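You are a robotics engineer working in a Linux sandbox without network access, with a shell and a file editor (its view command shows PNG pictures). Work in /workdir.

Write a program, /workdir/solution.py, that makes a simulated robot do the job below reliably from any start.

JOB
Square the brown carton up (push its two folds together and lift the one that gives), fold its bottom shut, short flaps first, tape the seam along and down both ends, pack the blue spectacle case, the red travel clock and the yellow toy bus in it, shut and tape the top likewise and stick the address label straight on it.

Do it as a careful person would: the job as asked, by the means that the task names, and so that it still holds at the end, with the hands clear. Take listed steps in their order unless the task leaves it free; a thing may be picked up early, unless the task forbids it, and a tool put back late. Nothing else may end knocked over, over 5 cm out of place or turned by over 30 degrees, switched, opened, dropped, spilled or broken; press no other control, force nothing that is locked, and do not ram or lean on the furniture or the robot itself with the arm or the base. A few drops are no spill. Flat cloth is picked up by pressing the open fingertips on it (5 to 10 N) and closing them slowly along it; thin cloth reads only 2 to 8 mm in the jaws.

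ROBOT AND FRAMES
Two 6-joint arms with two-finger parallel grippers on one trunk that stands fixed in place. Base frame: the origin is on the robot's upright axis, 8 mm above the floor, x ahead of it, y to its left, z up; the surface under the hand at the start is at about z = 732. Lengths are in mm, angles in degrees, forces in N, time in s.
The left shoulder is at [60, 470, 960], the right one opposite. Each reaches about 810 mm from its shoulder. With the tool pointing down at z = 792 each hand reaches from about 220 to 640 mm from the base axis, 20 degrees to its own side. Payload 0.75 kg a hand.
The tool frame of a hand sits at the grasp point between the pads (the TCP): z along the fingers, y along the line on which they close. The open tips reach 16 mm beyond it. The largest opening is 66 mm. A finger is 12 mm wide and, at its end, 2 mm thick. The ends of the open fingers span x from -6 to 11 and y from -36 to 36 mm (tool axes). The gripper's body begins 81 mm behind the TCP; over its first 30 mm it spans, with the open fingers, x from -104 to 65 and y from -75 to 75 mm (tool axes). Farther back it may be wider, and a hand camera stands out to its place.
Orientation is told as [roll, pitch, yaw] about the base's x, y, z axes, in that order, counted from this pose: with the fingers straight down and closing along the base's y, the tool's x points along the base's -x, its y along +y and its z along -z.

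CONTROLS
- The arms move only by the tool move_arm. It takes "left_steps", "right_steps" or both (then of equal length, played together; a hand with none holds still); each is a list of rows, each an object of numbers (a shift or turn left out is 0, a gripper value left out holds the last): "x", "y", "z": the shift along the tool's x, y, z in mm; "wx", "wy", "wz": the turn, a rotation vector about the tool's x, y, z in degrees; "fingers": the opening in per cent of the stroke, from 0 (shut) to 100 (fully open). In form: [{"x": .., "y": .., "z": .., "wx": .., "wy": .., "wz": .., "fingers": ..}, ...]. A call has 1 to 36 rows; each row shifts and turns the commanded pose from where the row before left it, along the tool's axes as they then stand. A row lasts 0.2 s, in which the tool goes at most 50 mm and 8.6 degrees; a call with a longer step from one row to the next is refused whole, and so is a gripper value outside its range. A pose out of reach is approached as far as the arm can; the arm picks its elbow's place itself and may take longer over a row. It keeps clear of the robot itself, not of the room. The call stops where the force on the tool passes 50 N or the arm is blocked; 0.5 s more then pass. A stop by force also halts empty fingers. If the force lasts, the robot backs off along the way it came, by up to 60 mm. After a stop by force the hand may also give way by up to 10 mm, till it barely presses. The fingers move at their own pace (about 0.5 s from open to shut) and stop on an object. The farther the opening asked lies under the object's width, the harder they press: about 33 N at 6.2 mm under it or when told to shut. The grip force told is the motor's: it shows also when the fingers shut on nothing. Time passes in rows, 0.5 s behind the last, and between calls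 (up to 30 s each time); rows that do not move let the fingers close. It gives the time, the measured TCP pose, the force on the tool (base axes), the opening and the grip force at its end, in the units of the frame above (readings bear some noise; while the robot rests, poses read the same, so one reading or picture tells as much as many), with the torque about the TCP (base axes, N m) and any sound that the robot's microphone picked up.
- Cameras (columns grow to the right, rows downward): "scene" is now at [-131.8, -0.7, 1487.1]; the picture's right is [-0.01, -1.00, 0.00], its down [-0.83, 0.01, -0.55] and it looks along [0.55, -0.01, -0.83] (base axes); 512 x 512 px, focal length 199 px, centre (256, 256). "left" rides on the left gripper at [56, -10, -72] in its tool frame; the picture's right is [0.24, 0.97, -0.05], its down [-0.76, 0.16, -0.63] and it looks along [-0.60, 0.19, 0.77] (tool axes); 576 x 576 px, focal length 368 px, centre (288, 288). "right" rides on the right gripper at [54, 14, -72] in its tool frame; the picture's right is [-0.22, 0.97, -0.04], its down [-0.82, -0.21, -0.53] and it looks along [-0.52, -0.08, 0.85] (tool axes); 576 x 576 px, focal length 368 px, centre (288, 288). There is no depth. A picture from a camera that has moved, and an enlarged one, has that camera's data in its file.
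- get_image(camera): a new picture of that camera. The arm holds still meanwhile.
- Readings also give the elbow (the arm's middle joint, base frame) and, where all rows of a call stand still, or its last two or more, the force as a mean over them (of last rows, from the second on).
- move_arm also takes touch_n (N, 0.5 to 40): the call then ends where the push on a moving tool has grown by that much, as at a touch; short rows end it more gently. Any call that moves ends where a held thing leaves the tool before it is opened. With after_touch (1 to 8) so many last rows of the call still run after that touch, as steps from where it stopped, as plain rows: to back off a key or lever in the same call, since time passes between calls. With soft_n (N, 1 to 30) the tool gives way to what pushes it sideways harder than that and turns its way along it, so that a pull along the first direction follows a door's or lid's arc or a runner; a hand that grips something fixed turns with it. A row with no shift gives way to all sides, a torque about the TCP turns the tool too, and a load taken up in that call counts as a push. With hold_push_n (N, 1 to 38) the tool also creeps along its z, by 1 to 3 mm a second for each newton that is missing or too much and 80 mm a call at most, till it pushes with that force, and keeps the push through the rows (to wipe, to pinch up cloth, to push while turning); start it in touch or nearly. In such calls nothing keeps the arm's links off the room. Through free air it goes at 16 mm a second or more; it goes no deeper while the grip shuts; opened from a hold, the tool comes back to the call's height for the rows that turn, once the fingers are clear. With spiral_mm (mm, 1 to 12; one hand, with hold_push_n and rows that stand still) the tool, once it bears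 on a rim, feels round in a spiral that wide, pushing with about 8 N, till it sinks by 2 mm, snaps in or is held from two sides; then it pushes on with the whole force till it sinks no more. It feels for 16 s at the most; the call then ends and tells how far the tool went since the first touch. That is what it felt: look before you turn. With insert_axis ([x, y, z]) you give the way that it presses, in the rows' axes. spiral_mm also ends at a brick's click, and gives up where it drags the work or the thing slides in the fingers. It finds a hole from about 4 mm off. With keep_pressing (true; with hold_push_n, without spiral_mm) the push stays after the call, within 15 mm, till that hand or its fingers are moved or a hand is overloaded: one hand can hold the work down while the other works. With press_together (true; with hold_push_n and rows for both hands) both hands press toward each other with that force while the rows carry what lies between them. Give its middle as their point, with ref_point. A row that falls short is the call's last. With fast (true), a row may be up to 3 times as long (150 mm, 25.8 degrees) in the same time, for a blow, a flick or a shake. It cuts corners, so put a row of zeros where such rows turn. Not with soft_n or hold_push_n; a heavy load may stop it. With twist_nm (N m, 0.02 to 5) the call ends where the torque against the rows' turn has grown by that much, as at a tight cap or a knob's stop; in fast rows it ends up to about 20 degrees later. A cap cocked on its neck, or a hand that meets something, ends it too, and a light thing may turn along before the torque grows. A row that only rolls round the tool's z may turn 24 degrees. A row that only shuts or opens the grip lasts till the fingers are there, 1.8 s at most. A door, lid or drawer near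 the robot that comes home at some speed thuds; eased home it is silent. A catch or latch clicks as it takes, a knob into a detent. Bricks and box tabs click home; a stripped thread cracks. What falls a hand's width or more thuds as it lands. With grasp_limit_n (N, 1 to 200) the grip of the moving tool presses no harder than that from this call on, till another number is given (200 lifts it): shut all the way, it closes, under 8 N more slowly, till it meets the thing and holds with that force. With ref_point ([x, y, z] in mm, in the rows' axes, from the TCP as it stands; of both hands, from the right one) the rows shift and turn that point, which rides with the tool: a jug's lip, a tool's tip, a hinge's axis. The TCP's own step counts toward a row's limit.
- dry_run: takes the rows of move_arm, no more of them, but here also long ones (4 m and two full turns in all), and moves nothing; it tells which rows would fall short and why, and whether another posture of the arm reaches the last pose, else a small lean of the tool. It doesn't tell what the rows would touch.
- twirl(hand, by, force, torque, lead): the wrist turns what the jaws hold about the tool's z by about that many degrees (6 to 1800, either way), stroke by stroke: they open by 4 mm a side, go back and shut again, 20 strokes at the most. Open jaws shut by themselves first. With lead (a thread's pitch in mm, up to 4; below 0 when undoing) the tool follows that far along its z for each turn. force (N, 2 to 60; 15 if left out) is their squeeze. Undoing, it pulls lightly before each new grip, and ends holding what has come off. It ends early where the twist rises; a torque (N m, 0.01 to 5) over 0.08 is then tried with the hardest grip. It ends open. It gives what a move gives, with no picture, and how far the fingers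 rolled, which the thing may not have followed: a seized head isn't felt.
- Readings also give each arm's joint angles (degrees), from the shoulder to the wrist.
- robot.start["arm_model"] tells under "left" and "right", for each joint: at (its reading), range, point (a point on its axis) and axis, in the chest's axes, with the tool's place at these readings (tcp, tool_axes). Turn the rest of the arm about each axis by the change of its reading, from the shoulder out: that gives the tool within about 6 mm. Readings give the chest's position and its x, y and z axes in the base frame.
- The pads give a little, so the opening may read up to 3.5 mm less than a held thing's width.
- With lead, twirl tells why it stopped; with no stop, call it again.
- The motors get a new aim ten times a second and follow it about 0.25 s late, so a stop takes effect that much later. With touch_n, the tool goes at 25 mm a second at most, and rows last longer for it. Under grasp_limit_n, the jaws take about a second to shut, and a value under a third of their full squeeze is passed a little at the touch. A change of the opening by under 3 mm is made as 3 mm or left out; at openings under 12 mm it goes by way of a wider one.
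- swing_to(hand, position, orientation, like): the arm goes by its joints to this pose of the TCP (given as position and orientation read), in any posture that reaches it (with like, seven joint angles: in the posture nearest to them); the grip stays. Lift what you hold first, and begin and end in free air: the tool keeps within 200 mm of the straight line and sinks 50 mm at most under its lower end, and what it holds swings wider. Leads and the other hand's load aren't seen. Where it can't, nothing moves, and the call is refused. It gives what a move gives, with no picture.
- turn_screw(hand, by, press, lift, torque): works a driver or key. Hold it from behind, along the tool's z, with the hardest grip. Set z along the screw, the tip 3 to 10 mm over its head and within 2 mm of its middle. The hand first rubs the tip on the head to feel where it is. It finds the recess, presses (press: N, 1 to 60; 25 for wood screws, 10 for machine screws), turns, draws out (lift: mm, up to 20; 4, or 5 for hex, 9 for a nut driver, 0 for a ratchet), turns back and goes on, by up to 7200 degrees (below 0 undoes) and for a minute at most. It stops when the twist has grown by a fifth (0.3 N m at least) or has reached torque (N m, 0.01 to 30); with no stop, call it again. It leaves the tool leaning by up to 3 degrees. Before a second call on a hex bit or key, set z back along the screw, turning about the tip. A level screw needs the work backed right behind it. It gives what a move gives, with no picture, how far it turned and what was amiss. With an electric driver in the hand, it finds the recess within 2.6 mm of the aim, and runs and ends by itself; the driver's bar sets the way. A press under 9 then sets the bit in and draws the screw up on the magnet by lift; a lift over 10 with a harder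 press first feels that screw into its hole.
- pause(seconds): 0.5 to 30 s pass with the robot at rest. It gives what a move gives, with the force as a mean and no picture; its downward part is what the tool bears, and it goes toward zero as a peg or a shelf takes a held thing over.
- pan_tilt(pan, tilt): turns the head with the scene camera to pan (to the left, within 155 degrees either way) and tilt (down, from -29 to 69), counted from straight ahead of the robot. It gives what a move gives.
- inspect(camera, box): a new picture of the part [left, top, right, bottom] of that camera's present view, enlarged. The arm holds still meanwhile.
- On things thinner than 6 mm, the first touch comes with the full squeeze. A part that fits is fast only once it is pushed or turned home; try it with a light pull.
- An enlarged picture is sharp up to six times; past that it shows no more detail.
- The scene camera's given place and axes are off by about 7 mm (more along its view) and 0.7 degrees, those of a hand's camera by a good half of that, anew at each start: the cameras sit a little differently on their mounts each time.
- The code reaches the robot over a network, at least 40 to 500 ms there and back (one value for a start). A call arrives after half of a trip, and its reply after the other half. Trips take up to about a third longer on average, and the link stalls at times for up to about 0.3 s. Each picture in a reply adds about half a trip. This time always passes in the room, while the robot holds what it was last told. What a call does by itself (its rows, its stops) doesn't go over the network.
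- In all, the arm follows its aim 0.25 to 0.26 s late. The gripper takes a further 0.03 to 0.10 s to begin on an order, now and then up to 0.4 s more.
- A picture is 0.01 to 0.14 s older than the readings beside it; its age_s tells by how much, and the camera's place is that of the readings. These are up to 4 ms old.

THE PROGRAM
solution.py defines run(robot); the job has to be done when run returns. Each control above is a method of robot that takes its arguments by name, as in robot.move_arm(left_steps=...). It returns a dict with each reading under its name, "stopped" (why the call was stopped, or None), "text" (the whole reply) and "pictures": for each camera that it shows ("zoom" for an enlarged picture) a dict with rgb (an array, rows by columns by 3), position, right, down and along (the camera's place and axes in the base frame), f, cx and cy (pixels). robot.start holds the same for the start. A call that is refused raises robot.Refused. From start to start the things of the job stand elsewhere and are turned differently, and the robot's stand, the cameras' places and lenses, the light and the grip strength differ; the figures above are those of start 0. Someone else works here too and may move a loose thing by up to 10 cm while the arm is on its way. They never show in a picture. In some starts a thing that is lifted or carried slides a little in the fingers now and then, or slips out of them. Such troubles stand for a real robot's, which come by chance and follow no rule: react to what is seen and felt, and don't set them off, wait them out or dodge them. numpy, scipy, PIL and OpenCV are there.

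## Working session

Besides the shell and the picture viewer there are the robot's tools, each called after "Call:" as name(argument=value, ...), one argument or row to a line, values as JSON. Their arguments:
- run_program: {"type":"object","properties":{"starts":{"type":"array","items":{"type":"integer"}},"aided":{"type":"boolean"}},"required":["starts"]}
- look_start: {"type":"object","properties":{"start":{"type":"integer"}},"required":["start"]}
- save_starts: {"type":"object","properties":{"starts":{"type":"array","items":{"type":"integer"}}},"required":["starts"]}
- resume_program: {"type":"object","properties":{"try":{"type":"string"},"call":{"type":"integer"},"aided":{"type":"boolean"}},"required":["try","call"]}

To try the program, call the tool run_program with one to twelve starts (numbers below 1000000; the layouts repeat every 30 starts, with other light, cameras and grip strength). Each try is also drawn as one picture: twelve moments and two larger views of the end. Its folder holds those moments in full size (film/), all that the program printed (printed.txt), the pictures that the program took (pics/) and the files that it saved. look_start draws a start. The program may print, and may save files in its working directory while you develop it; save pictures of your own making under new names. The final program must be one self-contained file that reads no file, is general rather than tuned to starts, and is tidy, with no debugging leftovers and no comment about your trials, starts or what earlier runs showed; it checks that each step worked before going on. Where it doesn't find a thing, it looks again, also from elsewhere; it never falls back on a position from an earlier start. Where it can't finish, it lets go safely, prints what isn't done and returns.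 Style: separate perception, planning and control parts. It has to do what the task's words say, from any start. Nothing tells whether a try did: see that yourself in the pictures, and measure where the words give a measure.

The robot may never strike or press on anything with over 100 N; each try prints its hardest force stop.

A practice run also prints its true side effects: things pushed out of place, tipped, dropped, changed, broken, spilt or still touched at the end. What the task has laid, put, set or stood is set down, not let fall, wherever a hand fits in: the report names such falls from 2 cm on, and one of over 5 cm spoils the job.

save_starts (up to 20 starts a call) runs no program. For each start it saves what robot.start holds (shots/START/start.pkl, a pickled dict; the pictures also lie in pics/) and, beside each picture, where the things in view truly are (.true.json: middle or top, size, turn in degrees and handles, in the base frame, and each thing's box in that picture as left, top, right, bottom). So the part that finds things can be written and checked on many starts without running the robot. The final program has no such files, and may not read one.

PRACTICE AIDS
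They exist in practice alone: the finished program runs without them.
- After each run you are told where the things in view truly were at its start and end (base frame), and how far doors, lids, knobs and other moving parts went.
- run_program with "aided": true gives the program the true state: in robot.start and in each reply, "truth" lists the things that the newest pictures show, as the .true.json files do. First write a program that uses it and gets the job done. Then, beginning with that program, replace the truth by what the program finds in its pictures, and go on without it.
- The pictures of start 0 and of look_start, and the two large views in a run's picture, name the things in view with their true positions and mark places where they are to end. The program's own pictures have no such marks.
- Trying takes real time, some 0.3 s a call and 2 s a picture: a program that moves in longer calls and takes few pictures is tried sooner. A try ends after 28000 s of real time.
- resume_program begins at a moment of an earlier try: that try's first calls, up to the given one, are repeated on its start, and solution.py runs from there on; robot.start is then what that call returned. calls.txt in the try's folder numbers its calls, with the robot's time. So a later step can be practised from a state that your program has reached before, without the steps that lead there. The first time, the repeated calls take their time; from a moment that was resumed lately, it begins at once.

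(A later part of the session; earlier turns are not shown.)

```bash
cd /workdir; cat src/q_job.py src/r_job.py
```

```text
class Folding(Squaring):
    """Standing the tube up, and bending its flaps."""

    def look_over(self, guess, **latitude):
        """Find the carton with both hands out of the way."""
        self.scene.carton = guess
        self.park(*SIDES)
        return self.find_carton(guess, **latitude)

    def carry_by_flap(self):
        """Lift the open tube by a flap and stand it, that flap on top, where it can be worked on."""
        def slacks(site, boxes):
            yield Blocks(boxes).gaps(hanging(site).pose.at(site.base.local(site.outline())) + 25 * UP).min() / 8
            yield from closing_slacks(scene, site._replace(corner=90.0), boxes)
            yield plan_lift_by_flap(carton, site.base, boxes).slack

        scene, carton = self.scene, self.scene.carton
        site = self.clear_site([carton._replace(base=base, lying=False) for base in sites(scene.table)], slacks)
        near, grasp, lifted, above, down = plan_lift_by_flap(carton, site.base, scene.boxes()).needed
        self.travel('right', near, 50)
        self.check_unmoved(self.find_carton(carton).tube, carton.tube)
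        self.rig.move(step=10, right=grasp)
        self.grasp('right', Carton, Load.held_by(down, [site.box, hanging(site)], CARTON_WEIGHT), BOARD)
        self.rig.move(step=15, right=lifted)
        self.check_hold('right')
        self.travel('right', above)
        self.set_down('right', down, 21)
        self.release('right', 40)
        self.withdraw('right', 60)
        if self.look_over(site, shear=20, bend=15, shapes=site.tumbled()).lying:
            raise Mishap('the carton has fallen over')

    @persistent
    def stand_up(self):
        if self.look_over(self.scene.carton, shear=20, shapes=self.scene.carton.tumbled()).lying:
            self.carry_by_flap()

    def squeeze(self, holds, force=0.0, step=14, off=0.0):
        goals = {side: [hold.goal(side, force, off) for hold in holds] for side in SIDES}
        if not self.rig.move(step=step, turn=5, **goals):
            raise Mishap('the hands were stopped at the carton')
        if force and sum(arm.shortfall @ unit(arm.push) for arm in self.arms.values()) < -20:
            raise Mishap('the hands have missed or lost the carton')

    def carry(self, site):
        """Take the carton between both hands, let it hang from them and set it down on a site."""
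        carton = self.scene.carton
        force = 14.0 if carton.full else 9.5
        first, *between, last = plan_carrying(carton, site, self.scene.boxes()).needed
        self.travel_both({side: first.raised(50).goal(side, off=18) for side in SIDES})
        self.check_unmoved(self.find_carton(carton, shear=0).base, carton.base)
        for push, off, step in ((0, 18, 14), (0, 0, 6), (force, 0, 5)):
            self.squeeze([first], push, step, off)
        self.squeeze(between[:1], force, step=5)
        if carton.lying != site.lying:
            self.squeeze([between[0].twisted(angle) for angle in (*TWISTS, *TWISTS, 0)], force)
        self.squeeze(between[1:], force, step=10)
        for height in range(15, -12, -5):
            self.squeeze([last.raised(height)], force, step=4)
            if max(arm.shortfall[2] for arm in self.arms.values()) < -3:
                break
        self.scene.carton = site
        self.squeeze([last.raised(height + 3)], step=6)
        self.squeeze([last, last.raised(50)], off=18)
        self.look_over(site, bend=15, shapes=site.tumbled() if carton.lying or site.lying else ())

    def tow(self, site):
        """Slide the standing carton to a site by one of its flaps."""
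        carton = self.scene.carton
        side, (near, pinch, *along, away) = plan_towing(carton, site, self.scene.boxes()).needed
        self.park(OTHER[side])
        self.travel(side, near, 40)
        self.check_unmoved(self.find_carton(carton, shear=0).base, carton.base)
        self.rig.move(step=10, **{side: pinch})
        self.grasp(side, Carton, NO_LOAD, BOARD)
        self.rig.move(step=8, turn=3, **{side: [pose.shifted(4 * UP) for pose in along]})
        self.scene.carton = site
        self.release(side, 40)
        self.rig.move(step=12, **{side: away})
        self.look_over(site, bend=30)

    def bring_to_site(self, options, needs):
        """Have the carton stand at the first of some options at which needs(scene, carton, boxes) are met."""
        def slacks(site, boxes):
            yield from needs(self.scene, site, boxes)
            if site is not carton:
                yield 2 * (plan_towing(carton, site, boxes) or plan_carrying(carton, site, boxes)).slack

        carton = self.scene.carton
        site = self.clear_site(options, slacks)
        if site is not carton:
            bring = self.tow if plan_towing(carton, site, self.scene.boxes()) else self.carry
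            bring(site)

    def has_room(self, needs, but=()):
        return least(functools.partial(needs, self.scene, boxes=self.scene.boxes(but)))(self.scene.carton) > 0

    def settle(self, needs):
        """The carton, brought elsewhere if some needs are met there but not where it stands."""
        with contextlib.suppress(Cramped):
            for _ in range(3):
                carton = self.scene.carton
                if not carton.lying and self.has_room(needs):
                    break
                if carton.lying and carton.open_ended:
                    self.carry_by_flap()
                else:
                    options = [carton._replace(base=base, lying=False) for base in sites(self.scene.table)]
                    self.bring_to_site([carton] * (not carton.lying) + options, needs)
        return self.scene.carton

    def push_through(self, ways):
        """Lead both hands through their goals; at a jam they go back.

        One that trails pushes harder, and one that holds the carton down follows where it gives."""
        efforts, given = dict.fromkeys(SIDES, 1.0), dict.fromkeys(SIDES, 0.0)
        for index in range(1, len(ways['left'])):
            for side, arm in self.arms.items():
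                holds = max(arm.push[2], ways[side][index].push[2]) <= -HOLD
                given[side] = holds * np.clip(given[side] + arm.shortfall[2], 0, 16)
            goals = {side: way[index]._replace(pose=way[index].pose.shifted(-given[side] * UP))
                     for side, way in ways.items()}
            for _ in range(4):
                moved = self.rig.move(step=9, **{side: goal._replace(push=efforts[side] * goal.push)
                                                 for side, goal in goals.items()})
                trails = {side: max(np.dot([unit(goal.push), -UP], self.arms[side].shortfall))
                          for side, goal in goals.items() if goal.push.any() and goal.push[2] > -HOLD}
                slow = [side for side, trail in trails.items() if trail > 9 and efforts[side] < 2.1
                        and abs(unit(goals[side].push)[2]) < 0.98]
                if not (moved and slow):
                    break
                efforts.update({side: efforts[side] + 0.3 for side in slow})
            if not moved or max(trails.values(), default=0) > 24:
                self.rig.move(step=9, **{side: [goal._replace(width=None) for goal in way[:max(index - 1, 1)][::-1]]
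                                         for side, way in ways.items()})
                return False
        return True

    def bend_flaps(self, planner, needs, rests, pinches=None):
        """Carry out a stroke of both hands, whose last two goals lead away again; gives the angles of the flaps.

        `rests` tells at what angles it should leave which flaps."""
        def all_needs(scene, carton, boxes):
            yield from needs(scene, carton, boxes)
            yield planner(carton, boxes).slack

        carton = self.scene.carton if planner(self.scene.carton, self.scene.boxes()) else self.settle(all_needs)
        ways = planner(carton, self.scene.boxes()).needed
        self.travel_both({side: way[0] for side, way in ways.items()})
        self.check_unmoved(self.find_carton(carton, shear=0).base, carton.base)
        flaps = carton.flaps
        if self.push_through({side: way[:-2] for side, way in ways.items()}):
            flaps = vec(*[rests.get(k, angle) for k, angle in enumerate(flaps)])
            if pinches:
                self.rig.grip(**pinches)
                self.rig.grip(**dict.fromkeys(pinches, WIDEST))
            self.rig.move(step=12, **{side: way[-2:] for side, way in ways.items()})
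        self.scene.carton = carton._replace(flaps=np.min([carton.flaps, flaps, np.zeros(4)], 0))
        self.park(*SIDES)
        return self.find_carton(carton._replace(flaps=flaps, corner=89.0), bend=100).flaps[list(rests)]

    def set_square(self):
        """An open tube that has sprung back askew would wedge its flaps."""
        for beyond in (2, 8, 30):
            carton, planner = self.scene.carton, functools.partial(plan_shearing, beyond=beyond)
            is_open = not carton.under and carton.flaps.max() < 60
            if is_open and abs(carton.corner - 90) > 3 + beyond / 6 and planner(carton, self.scene.boxes()):
                self.bend_flaps(planner, closing_slacks, {})

    def fold_singly(self):
        """Push in the short flaps that stand, where their forces would not balance each other."""
        for side, k in SHORT_FLAPS.items():
            if self.scene.carton.flaps[k] < 35:
                self.bend_flaps(functools.partial(plan_one_short_flap, side=side), closing_slacks, {k: HALF_SHUT})

    @persistent
    def pinch_short_flaps(self, pinches):
        """Fold both flaps in and pinch one or both far past square, so that they stay down."""
        self.set_square()
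        rests = {k: 90 if side in pinches else max(self.scene.carton.flaps[k], HALF_SHUT)
                 for side, k in SHORT_FLAPS.items()}
        angles = self.bend_flaps(functools.partial(plan_short_flaps, pinching=pinches), closing_slacks, rests, pinches)
        if angles.min() < 35:
            self.set_square()
            self.fold_singly()
            raise Mishap('a short flap did not go in')
        return angles

    def fold_short_flaps(self):
        """The bottom's must not rise inside. Of the top's, only one can be pinched past what is packed."""
        for attempt, allowed in enumerate((1, 3, 5, 8, 11, 16)):
            carton = self.scene.carton
            if carton.under:
                pinches = {'right' if attempt % 3 == 2 else 'left': 8 if attempt else 11}
                lacking = 90 - self.pinch_short_flaps(pinches).max()
            else:
                pinches = {side: 14 if 45 < carton.flaps[k] < 86 else 19 for side, k in SHORT_FLAPS.items()}
                lacking = np.maximum(90 - self.pinch_short_flaps(pinches), 0).sum() - 6
            if lacking < allowed:
                return
        raise Trouble('the short flaps do not stay down')

    @persistent
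    def fold_long_flaps(self):
        """False if they jam against the short ones."""
        carton = self.scene.carton
        holder = min(SIDES, key=lambda side: carton.flaps[SHORT_FLAPS[side]])
        planner = functools.partial(plan_first_long_flap, holder=holder)
        if carton.under and max(carton.flaps[[FRONT, BACK]]) < 38 and planner(carton, self.scene.boxes()):
            if self.bend_flaps(planner, closing_slacks, {LONG_FLAPS[OTHER[holder]]: FOLDED}).max() < 28:
                return False
        angles = self.bend_flaps(plan_long_flaps, closing_slacks, {FRONT: FOLDED, BACK: FOLDED})
        if angles.min() < 34 and angles.max() > 20:
            raise Mishap('the long flaps do not stay in')
        return angles.max() > 20

    @persistent
    def fold_shut(self):
        self.fold_short_flaps()
        if not self.fold_long_flaps():
            raise Mishap('the long flaps jam')

    @persistent
    def spread_flaps(self):
        if self.bend_flaps(plan_spreading, filling_slacks, {FRONT: SPREAD, BACK: SPREAD}).max() > SPREAD + 11:
            raise Mishap('the long flaps do not stay apart')

    @persistent
    def turn_over(self):
        """Lay the carton on its side, and then stand it on its taped end."""
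        carton = self.look_over(self.scene.carton, shapes=self.scene.carton.tumbled())
        if not carton.under:
            self.bring_to_site([shape for base in sites(self.scene.table)
                                for shape in carton._replace(base=base).tumbled() if shape.lying], site_slacks)
        if not self.scene.carton.under or self.settle(filling_slacks).lying or not self.scene.carton.under:
            raise Mishap('the carton has not come round')

class Taping(Folding):
    """Taping the seam with the gun in the right hand, while the left holds the carton."""

    half_taped = False

    def hold_down(self, planner):
        """Press on the long flaps with the left hand till they lie flat."""
        above, down = planner(self.scene.carton, self.scene.boxes()).needed
        self.travel('left', above.pose, above.width)
        for more in (0, 6, 12):
            self.rig.move(step=8, rest=1, left=down._replace(push=down.push - more * UP))
            if abs(self.arms['left'].shortfall[2]) < 6:
                return
        raise Mishap('the long flaps do not lie flat')

    def press_roller(self, tracks, effort):
        """Roll along some tracks; correct the gun's seat by where the carton is felt, and tell by how much."""
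        arm, carton = self.arms['right'], self.scene.carton
        rolled = self.rig.move(step=6, turn=3, right=[track.goal(carton, self.gun_seat, effort) for track in tracks])
        self.check_hold('right')
        gun, inward = arm.pose @ self.gun_seat.inverse(), tracks[-1].inward(carton)
        sunk, felt = tracks[-1].sunk(carton, gun), tracks[-1].felt(carton, gun)
        log('sunk', round(sunk, 1), f0(felt.at(ROLLER) - arm.pose.at(arm.load.contact)))
        aside = norm(np.cross(arm.shortfall, inward))
        if not rolled or aside > 18 or norm(felt.at(ROLLER) - arm.pose.at(arm.load.contact)) > 55:
            raise Mishap('the roller has left its way')
        self.gun_seat = felt.inverse() @ arm.pose
        return sunk

    def roll_along(self, stretches):
        """Go over a stretch again, and harder, if the roller has hardly borne.

        If no tape is heard to come off, the roller is first looked at and set on anew."""
        for stretch in stretches:
            self.rig.heard.clear()
            sunk, again = self.press_roller(stretch, 1.0), stretch[-2:]
            if 'rip' not in self.rig.heard:
                self.see_gun_seat()
                sunk = self.press_roller([track._replace(off=8) for track in again[::-1]] + again, 1.1)
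            for allowed in (4, 14 if stretch[-1].normal else 4):
                if sunk > allowed:
                    sunk = self.press_roller(again, 1.1)

    def cut_tape(self):
        for track in CUTS:
            if 'snap' not in self.rig.heard[-1:]:
                self.rig.move(step=8, turn=2, right=track.goal(self.scene.carton, self.gun_seat, 0.7))

    @persistent
    def draw_tape(self):
        scene = self.scene
        if self.half_taped:
            self.park('left')
            shapes = [scene.carton._replace(flaps=vec(angle, 90, angle, 90)) for angle in (FOLDED, 90)]
            self.find_carton(scene.carton, ['left'], shear=0, shapes=shapes)
        if not self.has_room(taping_slacks, but=[GUN]):
            if self.gun_is_out:
                self.put_gun_back()
            self.settle(taping_slacks)
        carton = scene.carton
        self.wield_gun()
        if taping_slack(carton, scene.boxes(), self.gun_seat) <= 0:
            scene.gun_droops = True
            self.put_gun_down()
            raise Mishap('the tape gun droops too far')
        self.travel('left', *plan_seam_hold(carton, scene.boxes()).needed[0][:2])
        self.check_unmoved(self.find_carton(carton, ['left'], shear=0).base, carton.base)
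        scene.carton, self.half_taped = carton, True
        self.hold_down(plan_seam_hold)
        self.rig.move(step=12, right=[track.goal(carton, self.gun_seat) for track in ONTO_RIGHT_END])
        self.roll_along(UP_AND_OVER)
        scene.carton = carton = carton._replace(flaps=np.full(4, 90.0))
        self.shift({'left': 30 * UP}, step=10)
        self.hold_down(plan_side_hold)
        self.roll_along(ON_AND_DOWN)
        self.cut_tape()
        self.rig.move(step=16, right=[track.goal(carton, self.gun_seat) for track in BACK_OVER])
        self.rig.move(step=8, left=stepping_off(self.arms['left'].aim))
        self.half_taped = False

    def check_tape(self):
        plan = plan_end_view(self.look_over(self.scene.carton), self.scene.boxes())
        if not self.scene.seam_is_taped():
            raise Mishap('the tape has gaps')
        if plan:
            self.travel('right', plan.option, WIDEST)
            if not shows_tape(self.rig.hand_view('right'), self.scene.carton, RIGHT_END):
                raise Mishap('the tape does not reach down the right end')

    @persistent
    def tape_seam(self):
        self.draw_tape()
        self.put_gun_back()
        self.check_tape()


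class Packing(Taping):
    """Putting the items in."""

    @persistent
    def pack_item(self, kind):
        scene = self.scene
        self.park(*SIDES)
        if scene.is_packed(kind):
            scene.taken.add(kind)
            return
        self.settle(filling_slacks)
        plan = plan_packing(scene, self.find(kind))
        if not plan:
            self.put_aside(kind)
            raise Mishap(f'the {kind.name} had to be laid ready')
        thing, lean = plan.option
        grasp = packing_grasp(thing, lean)
        self.pick_up(thing, grasp)
        for _ in range(3):
            planned = scene.carton
            if packing_slack(planned, scene.fixtures(), thing, lean) <= 0:
                self.put_down(thing, thing.pose, grasp)
                raise Mishap('the carton has been moved out of reach')
            high, entering, low, tool = packing_way(planned, thing, lean)
            self.travel('left', high)
            if self.find_carton(planned, shear=0).base.gap(planned.base)[0] < 10 and not self.stood_back:
                break
        self.rig.move(step=12, left=[entering, low])
        self.check_hold('left')
        self.set_down('left', tool, 16)
        self.release('left', min(self.arms['left'].width + 9, WIDEST))
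        self.rig.move(step=10, left=[tool.shifted(35 * packed_pose(planned, thing, lean).R[:, 2]), entering, high])
        scene.suppose_under(kind, tool.p)
        self.look_over(planned)
        if not scene.is_packed(kind) and scene.look_for(kind):
            raise Mishap(f'the {kind.name} is not in the carton')
        scene.taken.add(kind)

    def pack(self):
        for kind in ITEMS:
            self.pack_item(kind)


class Labelling(Packing):
    """Sticking the label on: the left hand lays it down, the right one presses it."""

    @persistent
    def take_label(self):
        self.look_over(self.scene.carton)
        self.find(LABEL)
        grip = plan_label(self.scene, self.settle(labelling_slacks), self.scene.boxes()).needed
        near, before, *onto, peeled, lifted = grip.taking(self.scene)
        self.travel('left', near, 30)
        if self.scene.is_gone(LABEL):
            raise Mishap('the label is not where it was')
        self.rig.move(step=6, left=[before, *onto])
        self.rig.grip(left=0)
        self.rig.move(step=6, left=[peeled, lifted])
        return grip

    def bring_label(self, grip):
        """Carry the label to above its place on the carton; gives that place."""
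        for _ in range(3):
            carton, boxes = self.scene.carton, self.scene.boxes()
            if min(laying_slack(carton, boxes, grip), plan_smoothing(carton, boxes).slack) <= 0:
                raise Trouble('the carton has been moved out of reach')
            self.arms['left'].load = HELD_LABEL
            self.travel('left', grip.laying(carton.rim @ LABEL_PLACE)[0])
            self.arms['left'].load = NO_LOAD
            if self.find_carton(carton, ['right'], shear=0).base.gap(carton.base)[0] < 10:
                break
        return self.scene.carton.rim @ LABEL_PLACE

    @persistent
    def lay_label(self):
        """Lay the label on the carton, anew if it lies askew; gives the poses by which the hand lets go of it."""
        grip = self.take_label()
        aim = place = self.bring_label(grip)
        for tries_left in (2, 1, 0):
            self.rig.move(step=5, left=grip.laying(aim))
            seen = self.from_elsewhere(lambda: self.scene.look_at_label(place))
            if seen and (abs(seen.yaw - place.yaw) < 3 or not tries_left):
                return grip.leaving(aim)
            self.rig.move(step=5, left=grip.laying(aim)[::-1])
            if not seen:
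                raise Mishap('the label has not come along')
            aim = place @ seen.inverse() @ aim

    def dab(self, spots, width, stay=False):
        """Press both right fingertips on the label at some spots along it."""
        carton = self.scene.carton
        axes = plan_smoothing(carton, self.scene.boxes()).needed
        goals = [Goal(tip_pose((carton.rim @ LABEL_PLACE).at((x, 0, height)), axes), width, -force * UP)
                 for x in spots for height, force in ((9, 0), (0, 0), (0, 10), (0, 10), (0, 10), (0, 0), (9, 0))]
        if norm(self.arms['right'].tip - goals[0].pose.p) > 60:
            self.travel('right', goals[0].pose.shifted(40 * UP), width)
        self.rig.move(step=8, right=goals[:-2] if stay else goals)

    def stick_label(self):
        leaving = self.lay_label()
        self.dab((40, 14, -8), 44, stay=True)
        self.rig.grip(left=9)
        self.rig.move(step=4, left=leaving)
        self.shift({'right': 9 * UP}, step=8)
        self.dab(steps(48, 16), 54)
        self.dab(-steps(48, 16), 18)
        self.withdraw('right', 60)
        place = self.look_over(self.scene.carton).rim @ LABEL_PLACE
        seen = self.from_elsewhere(lambda: self.scene.look_at_label(place))
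        if not seen or abs(seen.yaw - place.yaw) > 5:
            raise Trouble('the label does not lie straight on the carton')
```

```bash
cd /workdir; cat dev/mont.py; ls runs/149_start227/pics/*.png | wc -l; f=$(ls runs/149_start227/pics/*.png | tail -62 | head -30); echo $f | sed 's#runs/149_start227/pics/##g'; python3 dev/mont.py 6 300 $f
```

```text
import sys, os
from PIL import Image, ImageDraw
def mont(files, out, cols=3, size=512):
    ims=[]
    for f in files:
        im=Image.open(f).convert('RGB'); w,h=im.size; s=size/max(w,h)
        im=im.resize((int(w*s),int(h*s)),Image.LANCZOS)
        d=ImageDraw.Draw(im); t=os.path.basename(os.path.dirname(f))[-9:]+'/'+os.path.basename(f)[:-4]
        d.rectangle([0,0,6*len(t)+4,12],fill=(0,0,0)); d.text((2,0),t,fill=(255,255,0)); ims.append(im)
    rows=(len(ims)+cols-1)//cols
    hh=max(i.size[1] for i in ims)
    W=Image.new('RGB',(cols*size,rows*hh))
    for i,im in enumerate(ims): W.paste(im,((i%cols)*size,(i//cols)*hh))
    W.save(out)
if __name__=='__main__':
    mont(sys.argv[3:], '/workdir/tmp/m.png', int(sys.argv[1]), int(sys.argv[2]))
113
342_zoom.png 343_zoom.png 344_zoom.png 346_zoom.png 352_zoom.png 364_zoom.png 365_zoom.png 366_zoom.png 368_zoom.png 374_zoom.png 386_zoom.png 387_zoom.png 390_zoom.png 412_zoom.png 415_zoom.png 430_zoom.png 433_zoom.png 451_zoom.png 455_zoom.png 472_zoom.png 476_zoom.png 494_zoom.png 497_zoom.png 514_zoom.png 517_zoom.png 540_zoom.png 543_zoom.png 544_zoom.png 546_zoom.png 549_zoom.png
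```

View /workdir/tmp/m.png

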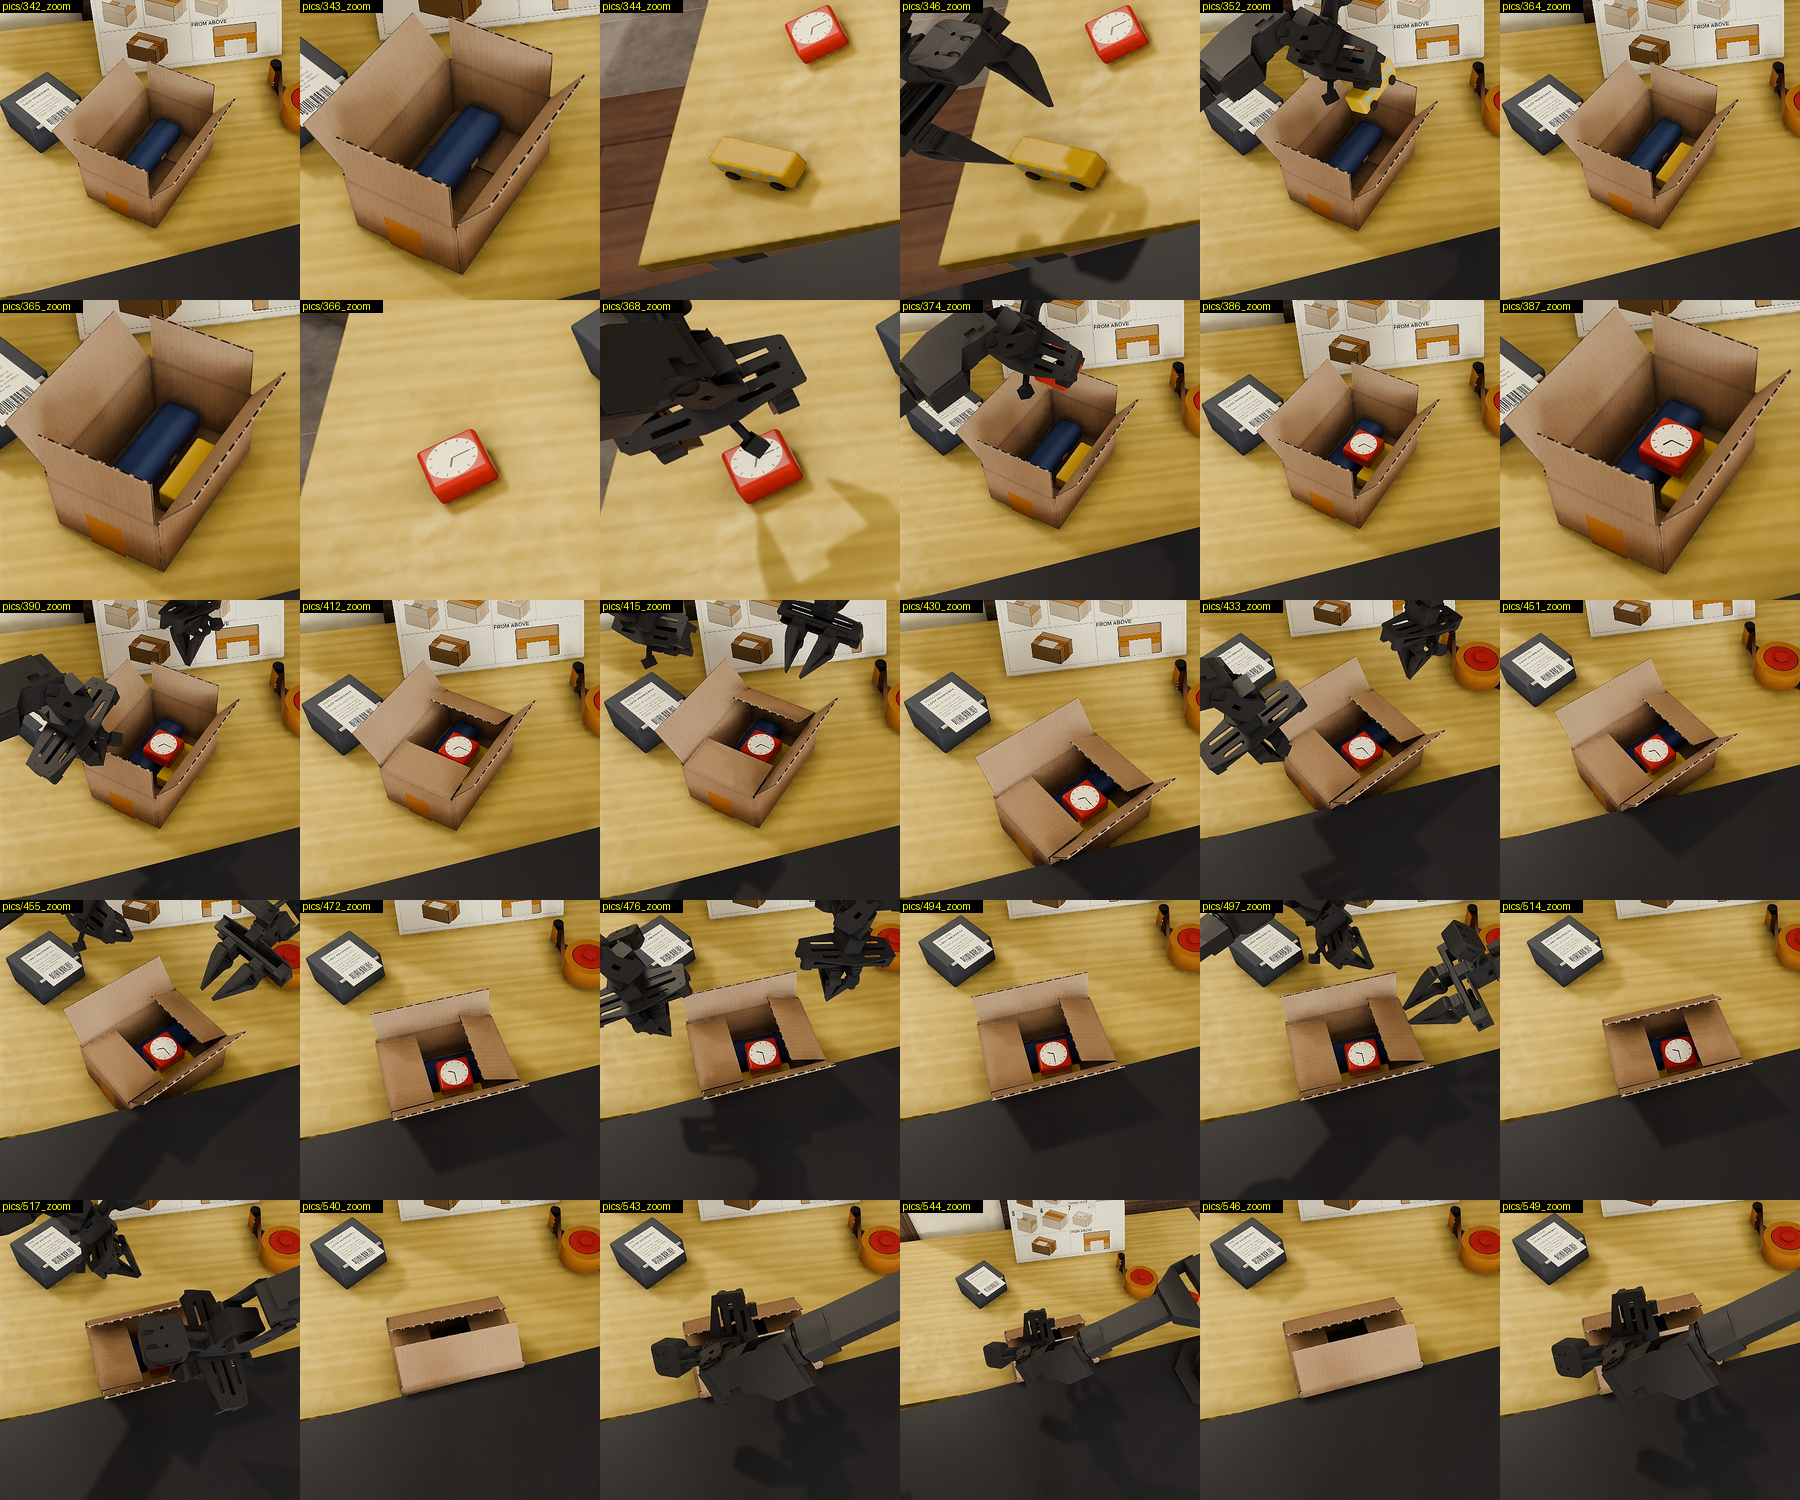

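```bash
cd /workdir; ls runs/149_start231/pics/*.png | wc -l; f=$(ls runs/149_start231/pics/*.png | tail -34 | head -30); python3 dev/mont.py 6 300 $f; cat src/i_plan_steps.py | sed -n 1,200p
```

```text
61
# ======================================================================================
# Planning: where the hands go in each step
# ======================================================================================

PARKED = {'left': tip_pose((250, 440, 1030), tool_axes(0, 10)),
          'right': tip_pose((270, -530, 1110), tool_axes(-15, 30))}
# Fingertips (x, y, z, facing, lean, roll) of the left and the right hand as they are shown to the camera.
SHOWN = [((400, 120, 880, 120, 20, 120), (360, -180, 880, 90, 20, 130)),
         ((330, 90, 880, 180, 20, 170), (320, -370, 880, 90, 20, 140)),
         ((300, -80, 880, -90, 40, -130), (300, -480, 880, 60, 40, 130)),
         ((250, 50, 1000, -150, 60, -170), (320, -200, 1000, 120, 20, 150)),
         ((390, 140, 880, -120, 40, -150), (250, -80, 1000, 90, 60, 140)),
         ((240, 190, 1000, -90, 20, -130), (350, -90, 880, 90, 40, 130)),
         ((300, 250, 880, -90, 40, -140), (260, -130, 1000, -120, 20, -120)),
         ((300, -60, 880, -90, 40, -130), (310, -510, 880, -120, 0, -70))]


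def choose_place(scene, options, slacks):
    """The first good place for the carton, and the items that have to be put aside for it.

    slacks(place, boxes) yields what has to hold. The first option is where the carton is, for which less will do."""
    def best(places, but):
        slack = least(functools.partial(slacks, boxes=scene.boxes(but)))
        return best_of(places, lambda place: slack(place) / (0.35 if place is options[0] else 0.8))

    free = best(options, ITEMS)
    if not free:
        return free
    as_it_is = best(options, ())
    if as_it_is.slack < min(free.slack, 0.8):
        in_the_way = [thing for thing in scene.lying(ITEMS)
                      if best([free.option], set(ITEMS) - {thing.kind}).slack < min(free.slack, 1)]
        later = scene.imagined(as_it_is.option)
        if not as_it_is or all(plan_aside(scene, thing) or not plan_item_grasp(later, thing) for thing in in_the_way):
            return free._replace(option=(free.option, [thing.kind for thing in in_the_way]))
    return as_it_is._replace(option=(as_it_is.option, []))


def from_above(pose):
    return [pose.shifted(65 * UP), pose.shifted(30 * UP), pose]


def plan_touch(scene, side, near):
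    """A pose with the shut fingers on a free spot of the table."""
    places = scene.places(near, 200, 25)
    places = places[scene.edge_distance(places) > 50]
    room = Room(side, scene.boxes() + [scene.carton.box], 0)
    return room.choose(([tip_pose(place, tool_axes(-45 * SIDES[side], 5))]
                        for place in sorted(places, key=lambda place: norm(place[:2] - near))), 35)


def plan_peek(scene, side, spot):
    """A pose from which a hand's camera sees a spot on the table that is hidden from the head's."""
    room = Room(side, scene.boxes() + [scene.carton.box, scene.top(-60)])
    axes = (tool_axes(-SIDES[side] * facing, lean) for facing, lean in around((105, 135, 75, 45), (-10, 5, -25)))
    return room.choose(([Pose(spot - each @ IN_SIGHT, each)] for each in axes), 30)


class FoldGrip(namedtuple('FoldGrip', 'side lean roll rise', defaults=[0.0])):
    """The upper edges of the fingertips, set into one of the lying carton's two folds or a little higher."""

    def edge(self, tool):
        return tool.at((8.2 if self.roll else -1.7, 0, TIP[2]))

    def pose(self, carton, back=0.0, up=0.0):
        """The tool's pose at the fold, or back and up from it; never lower than with the fingertips on the table."""
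        sign = SIDES[self.side]
        spot = carton.tube.at(-sign * (LENGTH * EX + WIDTH * carton.across) / 2) + carton.base.R @ (-sign * back, 0, up)
        spot[2] = max(spot[2], carton.base.p[2] + 10 * sin(self.lean)) + self.rise
        straightened = np.interp(carton.corner, (HALF_OPEN, PAST_SQUARE), (0, 17 * (sign < 0)))
        axes = tool_axes(carton.base.yaw + 90 - 90 * sign, self.lean - straightened, self.roll)
        return Pose(spot - self.edge(Pose(np.zeros(3), axes)), axes)


FOLD_GRIPS = {'left': [FoldGrip('left', lean, 0) for lean in (27, 25, 30)],
              'right': [FoldGrip('right', 20, 180), FoldGrip('right', 28, 0), FoldGrip('right', 15, 180)]}
FOLD_WIDTHS = {'left': 14, 'right': 44}
BACKSTOP = FoldGrip('left', 40, 0, 6)
HALF_OPEN, PAST_SQUARE, OVERBENT = 60.0, 91.0, 135.0


def plan_opening(carton, boxes):
    """How each hand takes its fold of the lying carton."""
    shapes = [carton._replace(corner=corner) for corner in (carton.corner, 35, HALF_OPEN)]
    grips, slack = {}, 1.0
    for side, options in FOLD_GRIPS.items():
        room = Room(side, boxes, FOLD_WIDTHS[side])
        choice = best_of(options, lambda grip: room.slack([grip.pose(carton, 10), *map(grip.pose, shapes)]))
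        if not choice:
            return choice
        grips[side], slack = choice.option, min(slack, choice.slack)
    return Choice(grips, min(slack, Blocks([ROBOT_PLATE]).gaps(shapes[1].outline()).min() / 20 - 0.4))


@functools.lru_cache(maxsize=None)
def sites(table):
    """Places for the standing carton within reach of both hands, the best first."""
    near = around(either_way(75, 15), either_way(80, 20), either_way(15, 5))
    far = around(either_way(80, 20), (0, -110, 110, -140, 150, 190, 230), (0, -15, -30, -45))
    return [upright(395 + x, y - 90, table, yaw - 44) for x, y, yaw in near + far]


def plan_lift_by_flap(carton, site, boxes):
    """Poses in which the right hand nears the lying tube's upper flap, pinches it, lifts it and stands it up."""
    def way(turn, tilt, roll):
        def pinch(shape, tilt=0):
            axes = rot_x(tilt) @ tool_axes(0, 0, roll) @ rot_y(turn)
            return shape.hinge(BACK) @ tip_pose((0, -2 - tilt / 4, 26), axes)

        grasp, down = pinch(carton, tilt), pinch(carton._replace(base=site, lying=False))
        return [grasp.shifted(carton.tube.R @ (0, 0, 60)), grasp, pinch(carton, 10).shifted(130 * UP),
                down.shifted(36 * UP), down]

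    return Room('right', boxes, 50).choose(way(*values) for values in around(either_way(45, 15), (25, 35), (0, 180)))


def hanging(carton):
    """The box of the standing carton as it swings under its back flap, when it is lifted by that."""
    hinge, box = carton.hinge(BACK), carton.box
    return box._replace(pose=hinge @ Pose(np.zeros(3), rot_x(-19)) @ hinge.inverse() @ box.pose)


def plan_bending_place(scene, carton, right, boxes):
    """The carton moved to where there is room to bend it past square and to pick it up."""
    rooms = {side: Room(side, boxes, FOLD_WIDTHS[side]) for side in SIDES}
    site = upright(385, -125, scene.table, -42)

    def slacks(moved):
        shapes = [moved._replace(corner=corner) for corner in (HALF_OPEN, PAST_SQUARE, OVERBENT)]
        yield rooms['left'].slack([BACKSTOP.pose(moved)])
        yield scene.edge_distance(moved.middle) / 50 - 1.2
        yield rooms['left'].blocks.gaps(np.vstack([shape.outline() for shape in shapes])).min() / 12
        yield rooms['right'].slack([right.pose(shape) for shape in shapes])
        yield plan_lift_by_flap(shapes[1], site, boxes).slack

    return best_of((carton._replace(base=carton.base @ upright(x, y, 0, turn)) for x, y, turn in
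                    around((0, 30, 60, 90), either_way(25, 25), either_way(12, 12))), least(slacks))


FRICTION_RADIUS = 115.0     # of the flat carton on the table


def amid(carton):
    """The frame under the middle of the flat carton."""
    return carton.base @ upright((LENGTH + WIDTH) / 2, 0, 0, 0)


def can_slide(carton, end, blocks):
    """Whether the flat carton's middle can go straight to a frame, at most brushing things on the way."""
    start = amid(carton)
    points = start.local(carton.outline())
    needed = np.minimum(blocks.gaps(start.at(points)) - 3, 7)
    return all((blocks.gaps(start.toward(end, share).at(points)) >= needed - brushing).all()
               for share, brushing in ((1, 0), (0.5, 10), (0.75, 10), (0.25, 10)))


def plan_flat_place(scene):
    """Where the flat carton can be opened, as near as may be to where it lies."""
    carton, start = scene.carton, amid(scene.carton)

    def slacks(moved, boxes):
        yield Kinematics('left').margin(Kinematics('left').inverse(FOLD_GRIPS['left'][-1].pose(moved))) / 12
        yield scene.edge_distance(moved.base.at([(0, 0, 0), (LENGTH + WIDTH, 0, 0)])).min() / 40 - 1.5
        yield can_slide(carton, amid(moved), Blocks(boxes))
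        opening = plan_opening(moved, boxes)
        yield opening.slack - 0.1
        yield plan_bending_place(scene, moved, opening.option['right'], boxes).slack

    options = [carton._replace(base=upright(x, y, scene.table, yaw))
               for x, y, yaw in grid(range(300, 460, 20), range(-180, 130, 20), range(-110, -45, 5))]
    options.sort(key=lambda moved: np.dot(start.gap(amid(moved)), (1, 3)))
    return choose_place(scene, [carton] + options, slacks)


def plan_shove(scene, side, frames, force):
    """Goals for shut fingers that come down on the table behind a low edge, push it through some frames and rise.

    The frames lie on the edge, with x pointing into it."""
    def way(axes):
        corners = SHUT_TIP @ axes.T
        foremost = vec(*corners[(corners @ ahead).argmax(), :2], corners[:, 2].min())
        coming, going = ([Goal(Pose(frame.at((-12, 0, height)) - foremost, axes), 0) for height in (35, 0)]
                         for frame in (frames[0], frames[-1]))
        pushing = [Goal(Pose(frame.p - foremost, axes), 0, force * frame.R[:, 0]) for frame in frames]
        return coming + pushing + going[::-1]

    ahead = frames[len(frames) // 2].R[:, 0]
    if scene.edge_distance(np.array([frame.at(-12 * EX) for frame in frames])).min() < 20:
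        return Choice(None, 0.0)
    options = (tool_axes(heading(ahead) + turn, lean, roll)
               for lean, turn, roll in around((20, 8, 32, 43), either_way(80, 40), (90, -90, 0, 180)))
    return Room(side, scene.boxes(), 0).choose(way(axes) for axes in options if np.ptp(SHUT_TIP @ axes[2]) < 3)


def plan_slide(scene, end, force, options):
    """The flat carton with its middle slid to a frame, and goals for the hands that get it there.

    An option tells where on the edge and which way each hand pushes, as (x, y, z, heading) from the carton's middle."""
    @functools.lru_cache(maxsize=None)
    def shove(side, spot):
```

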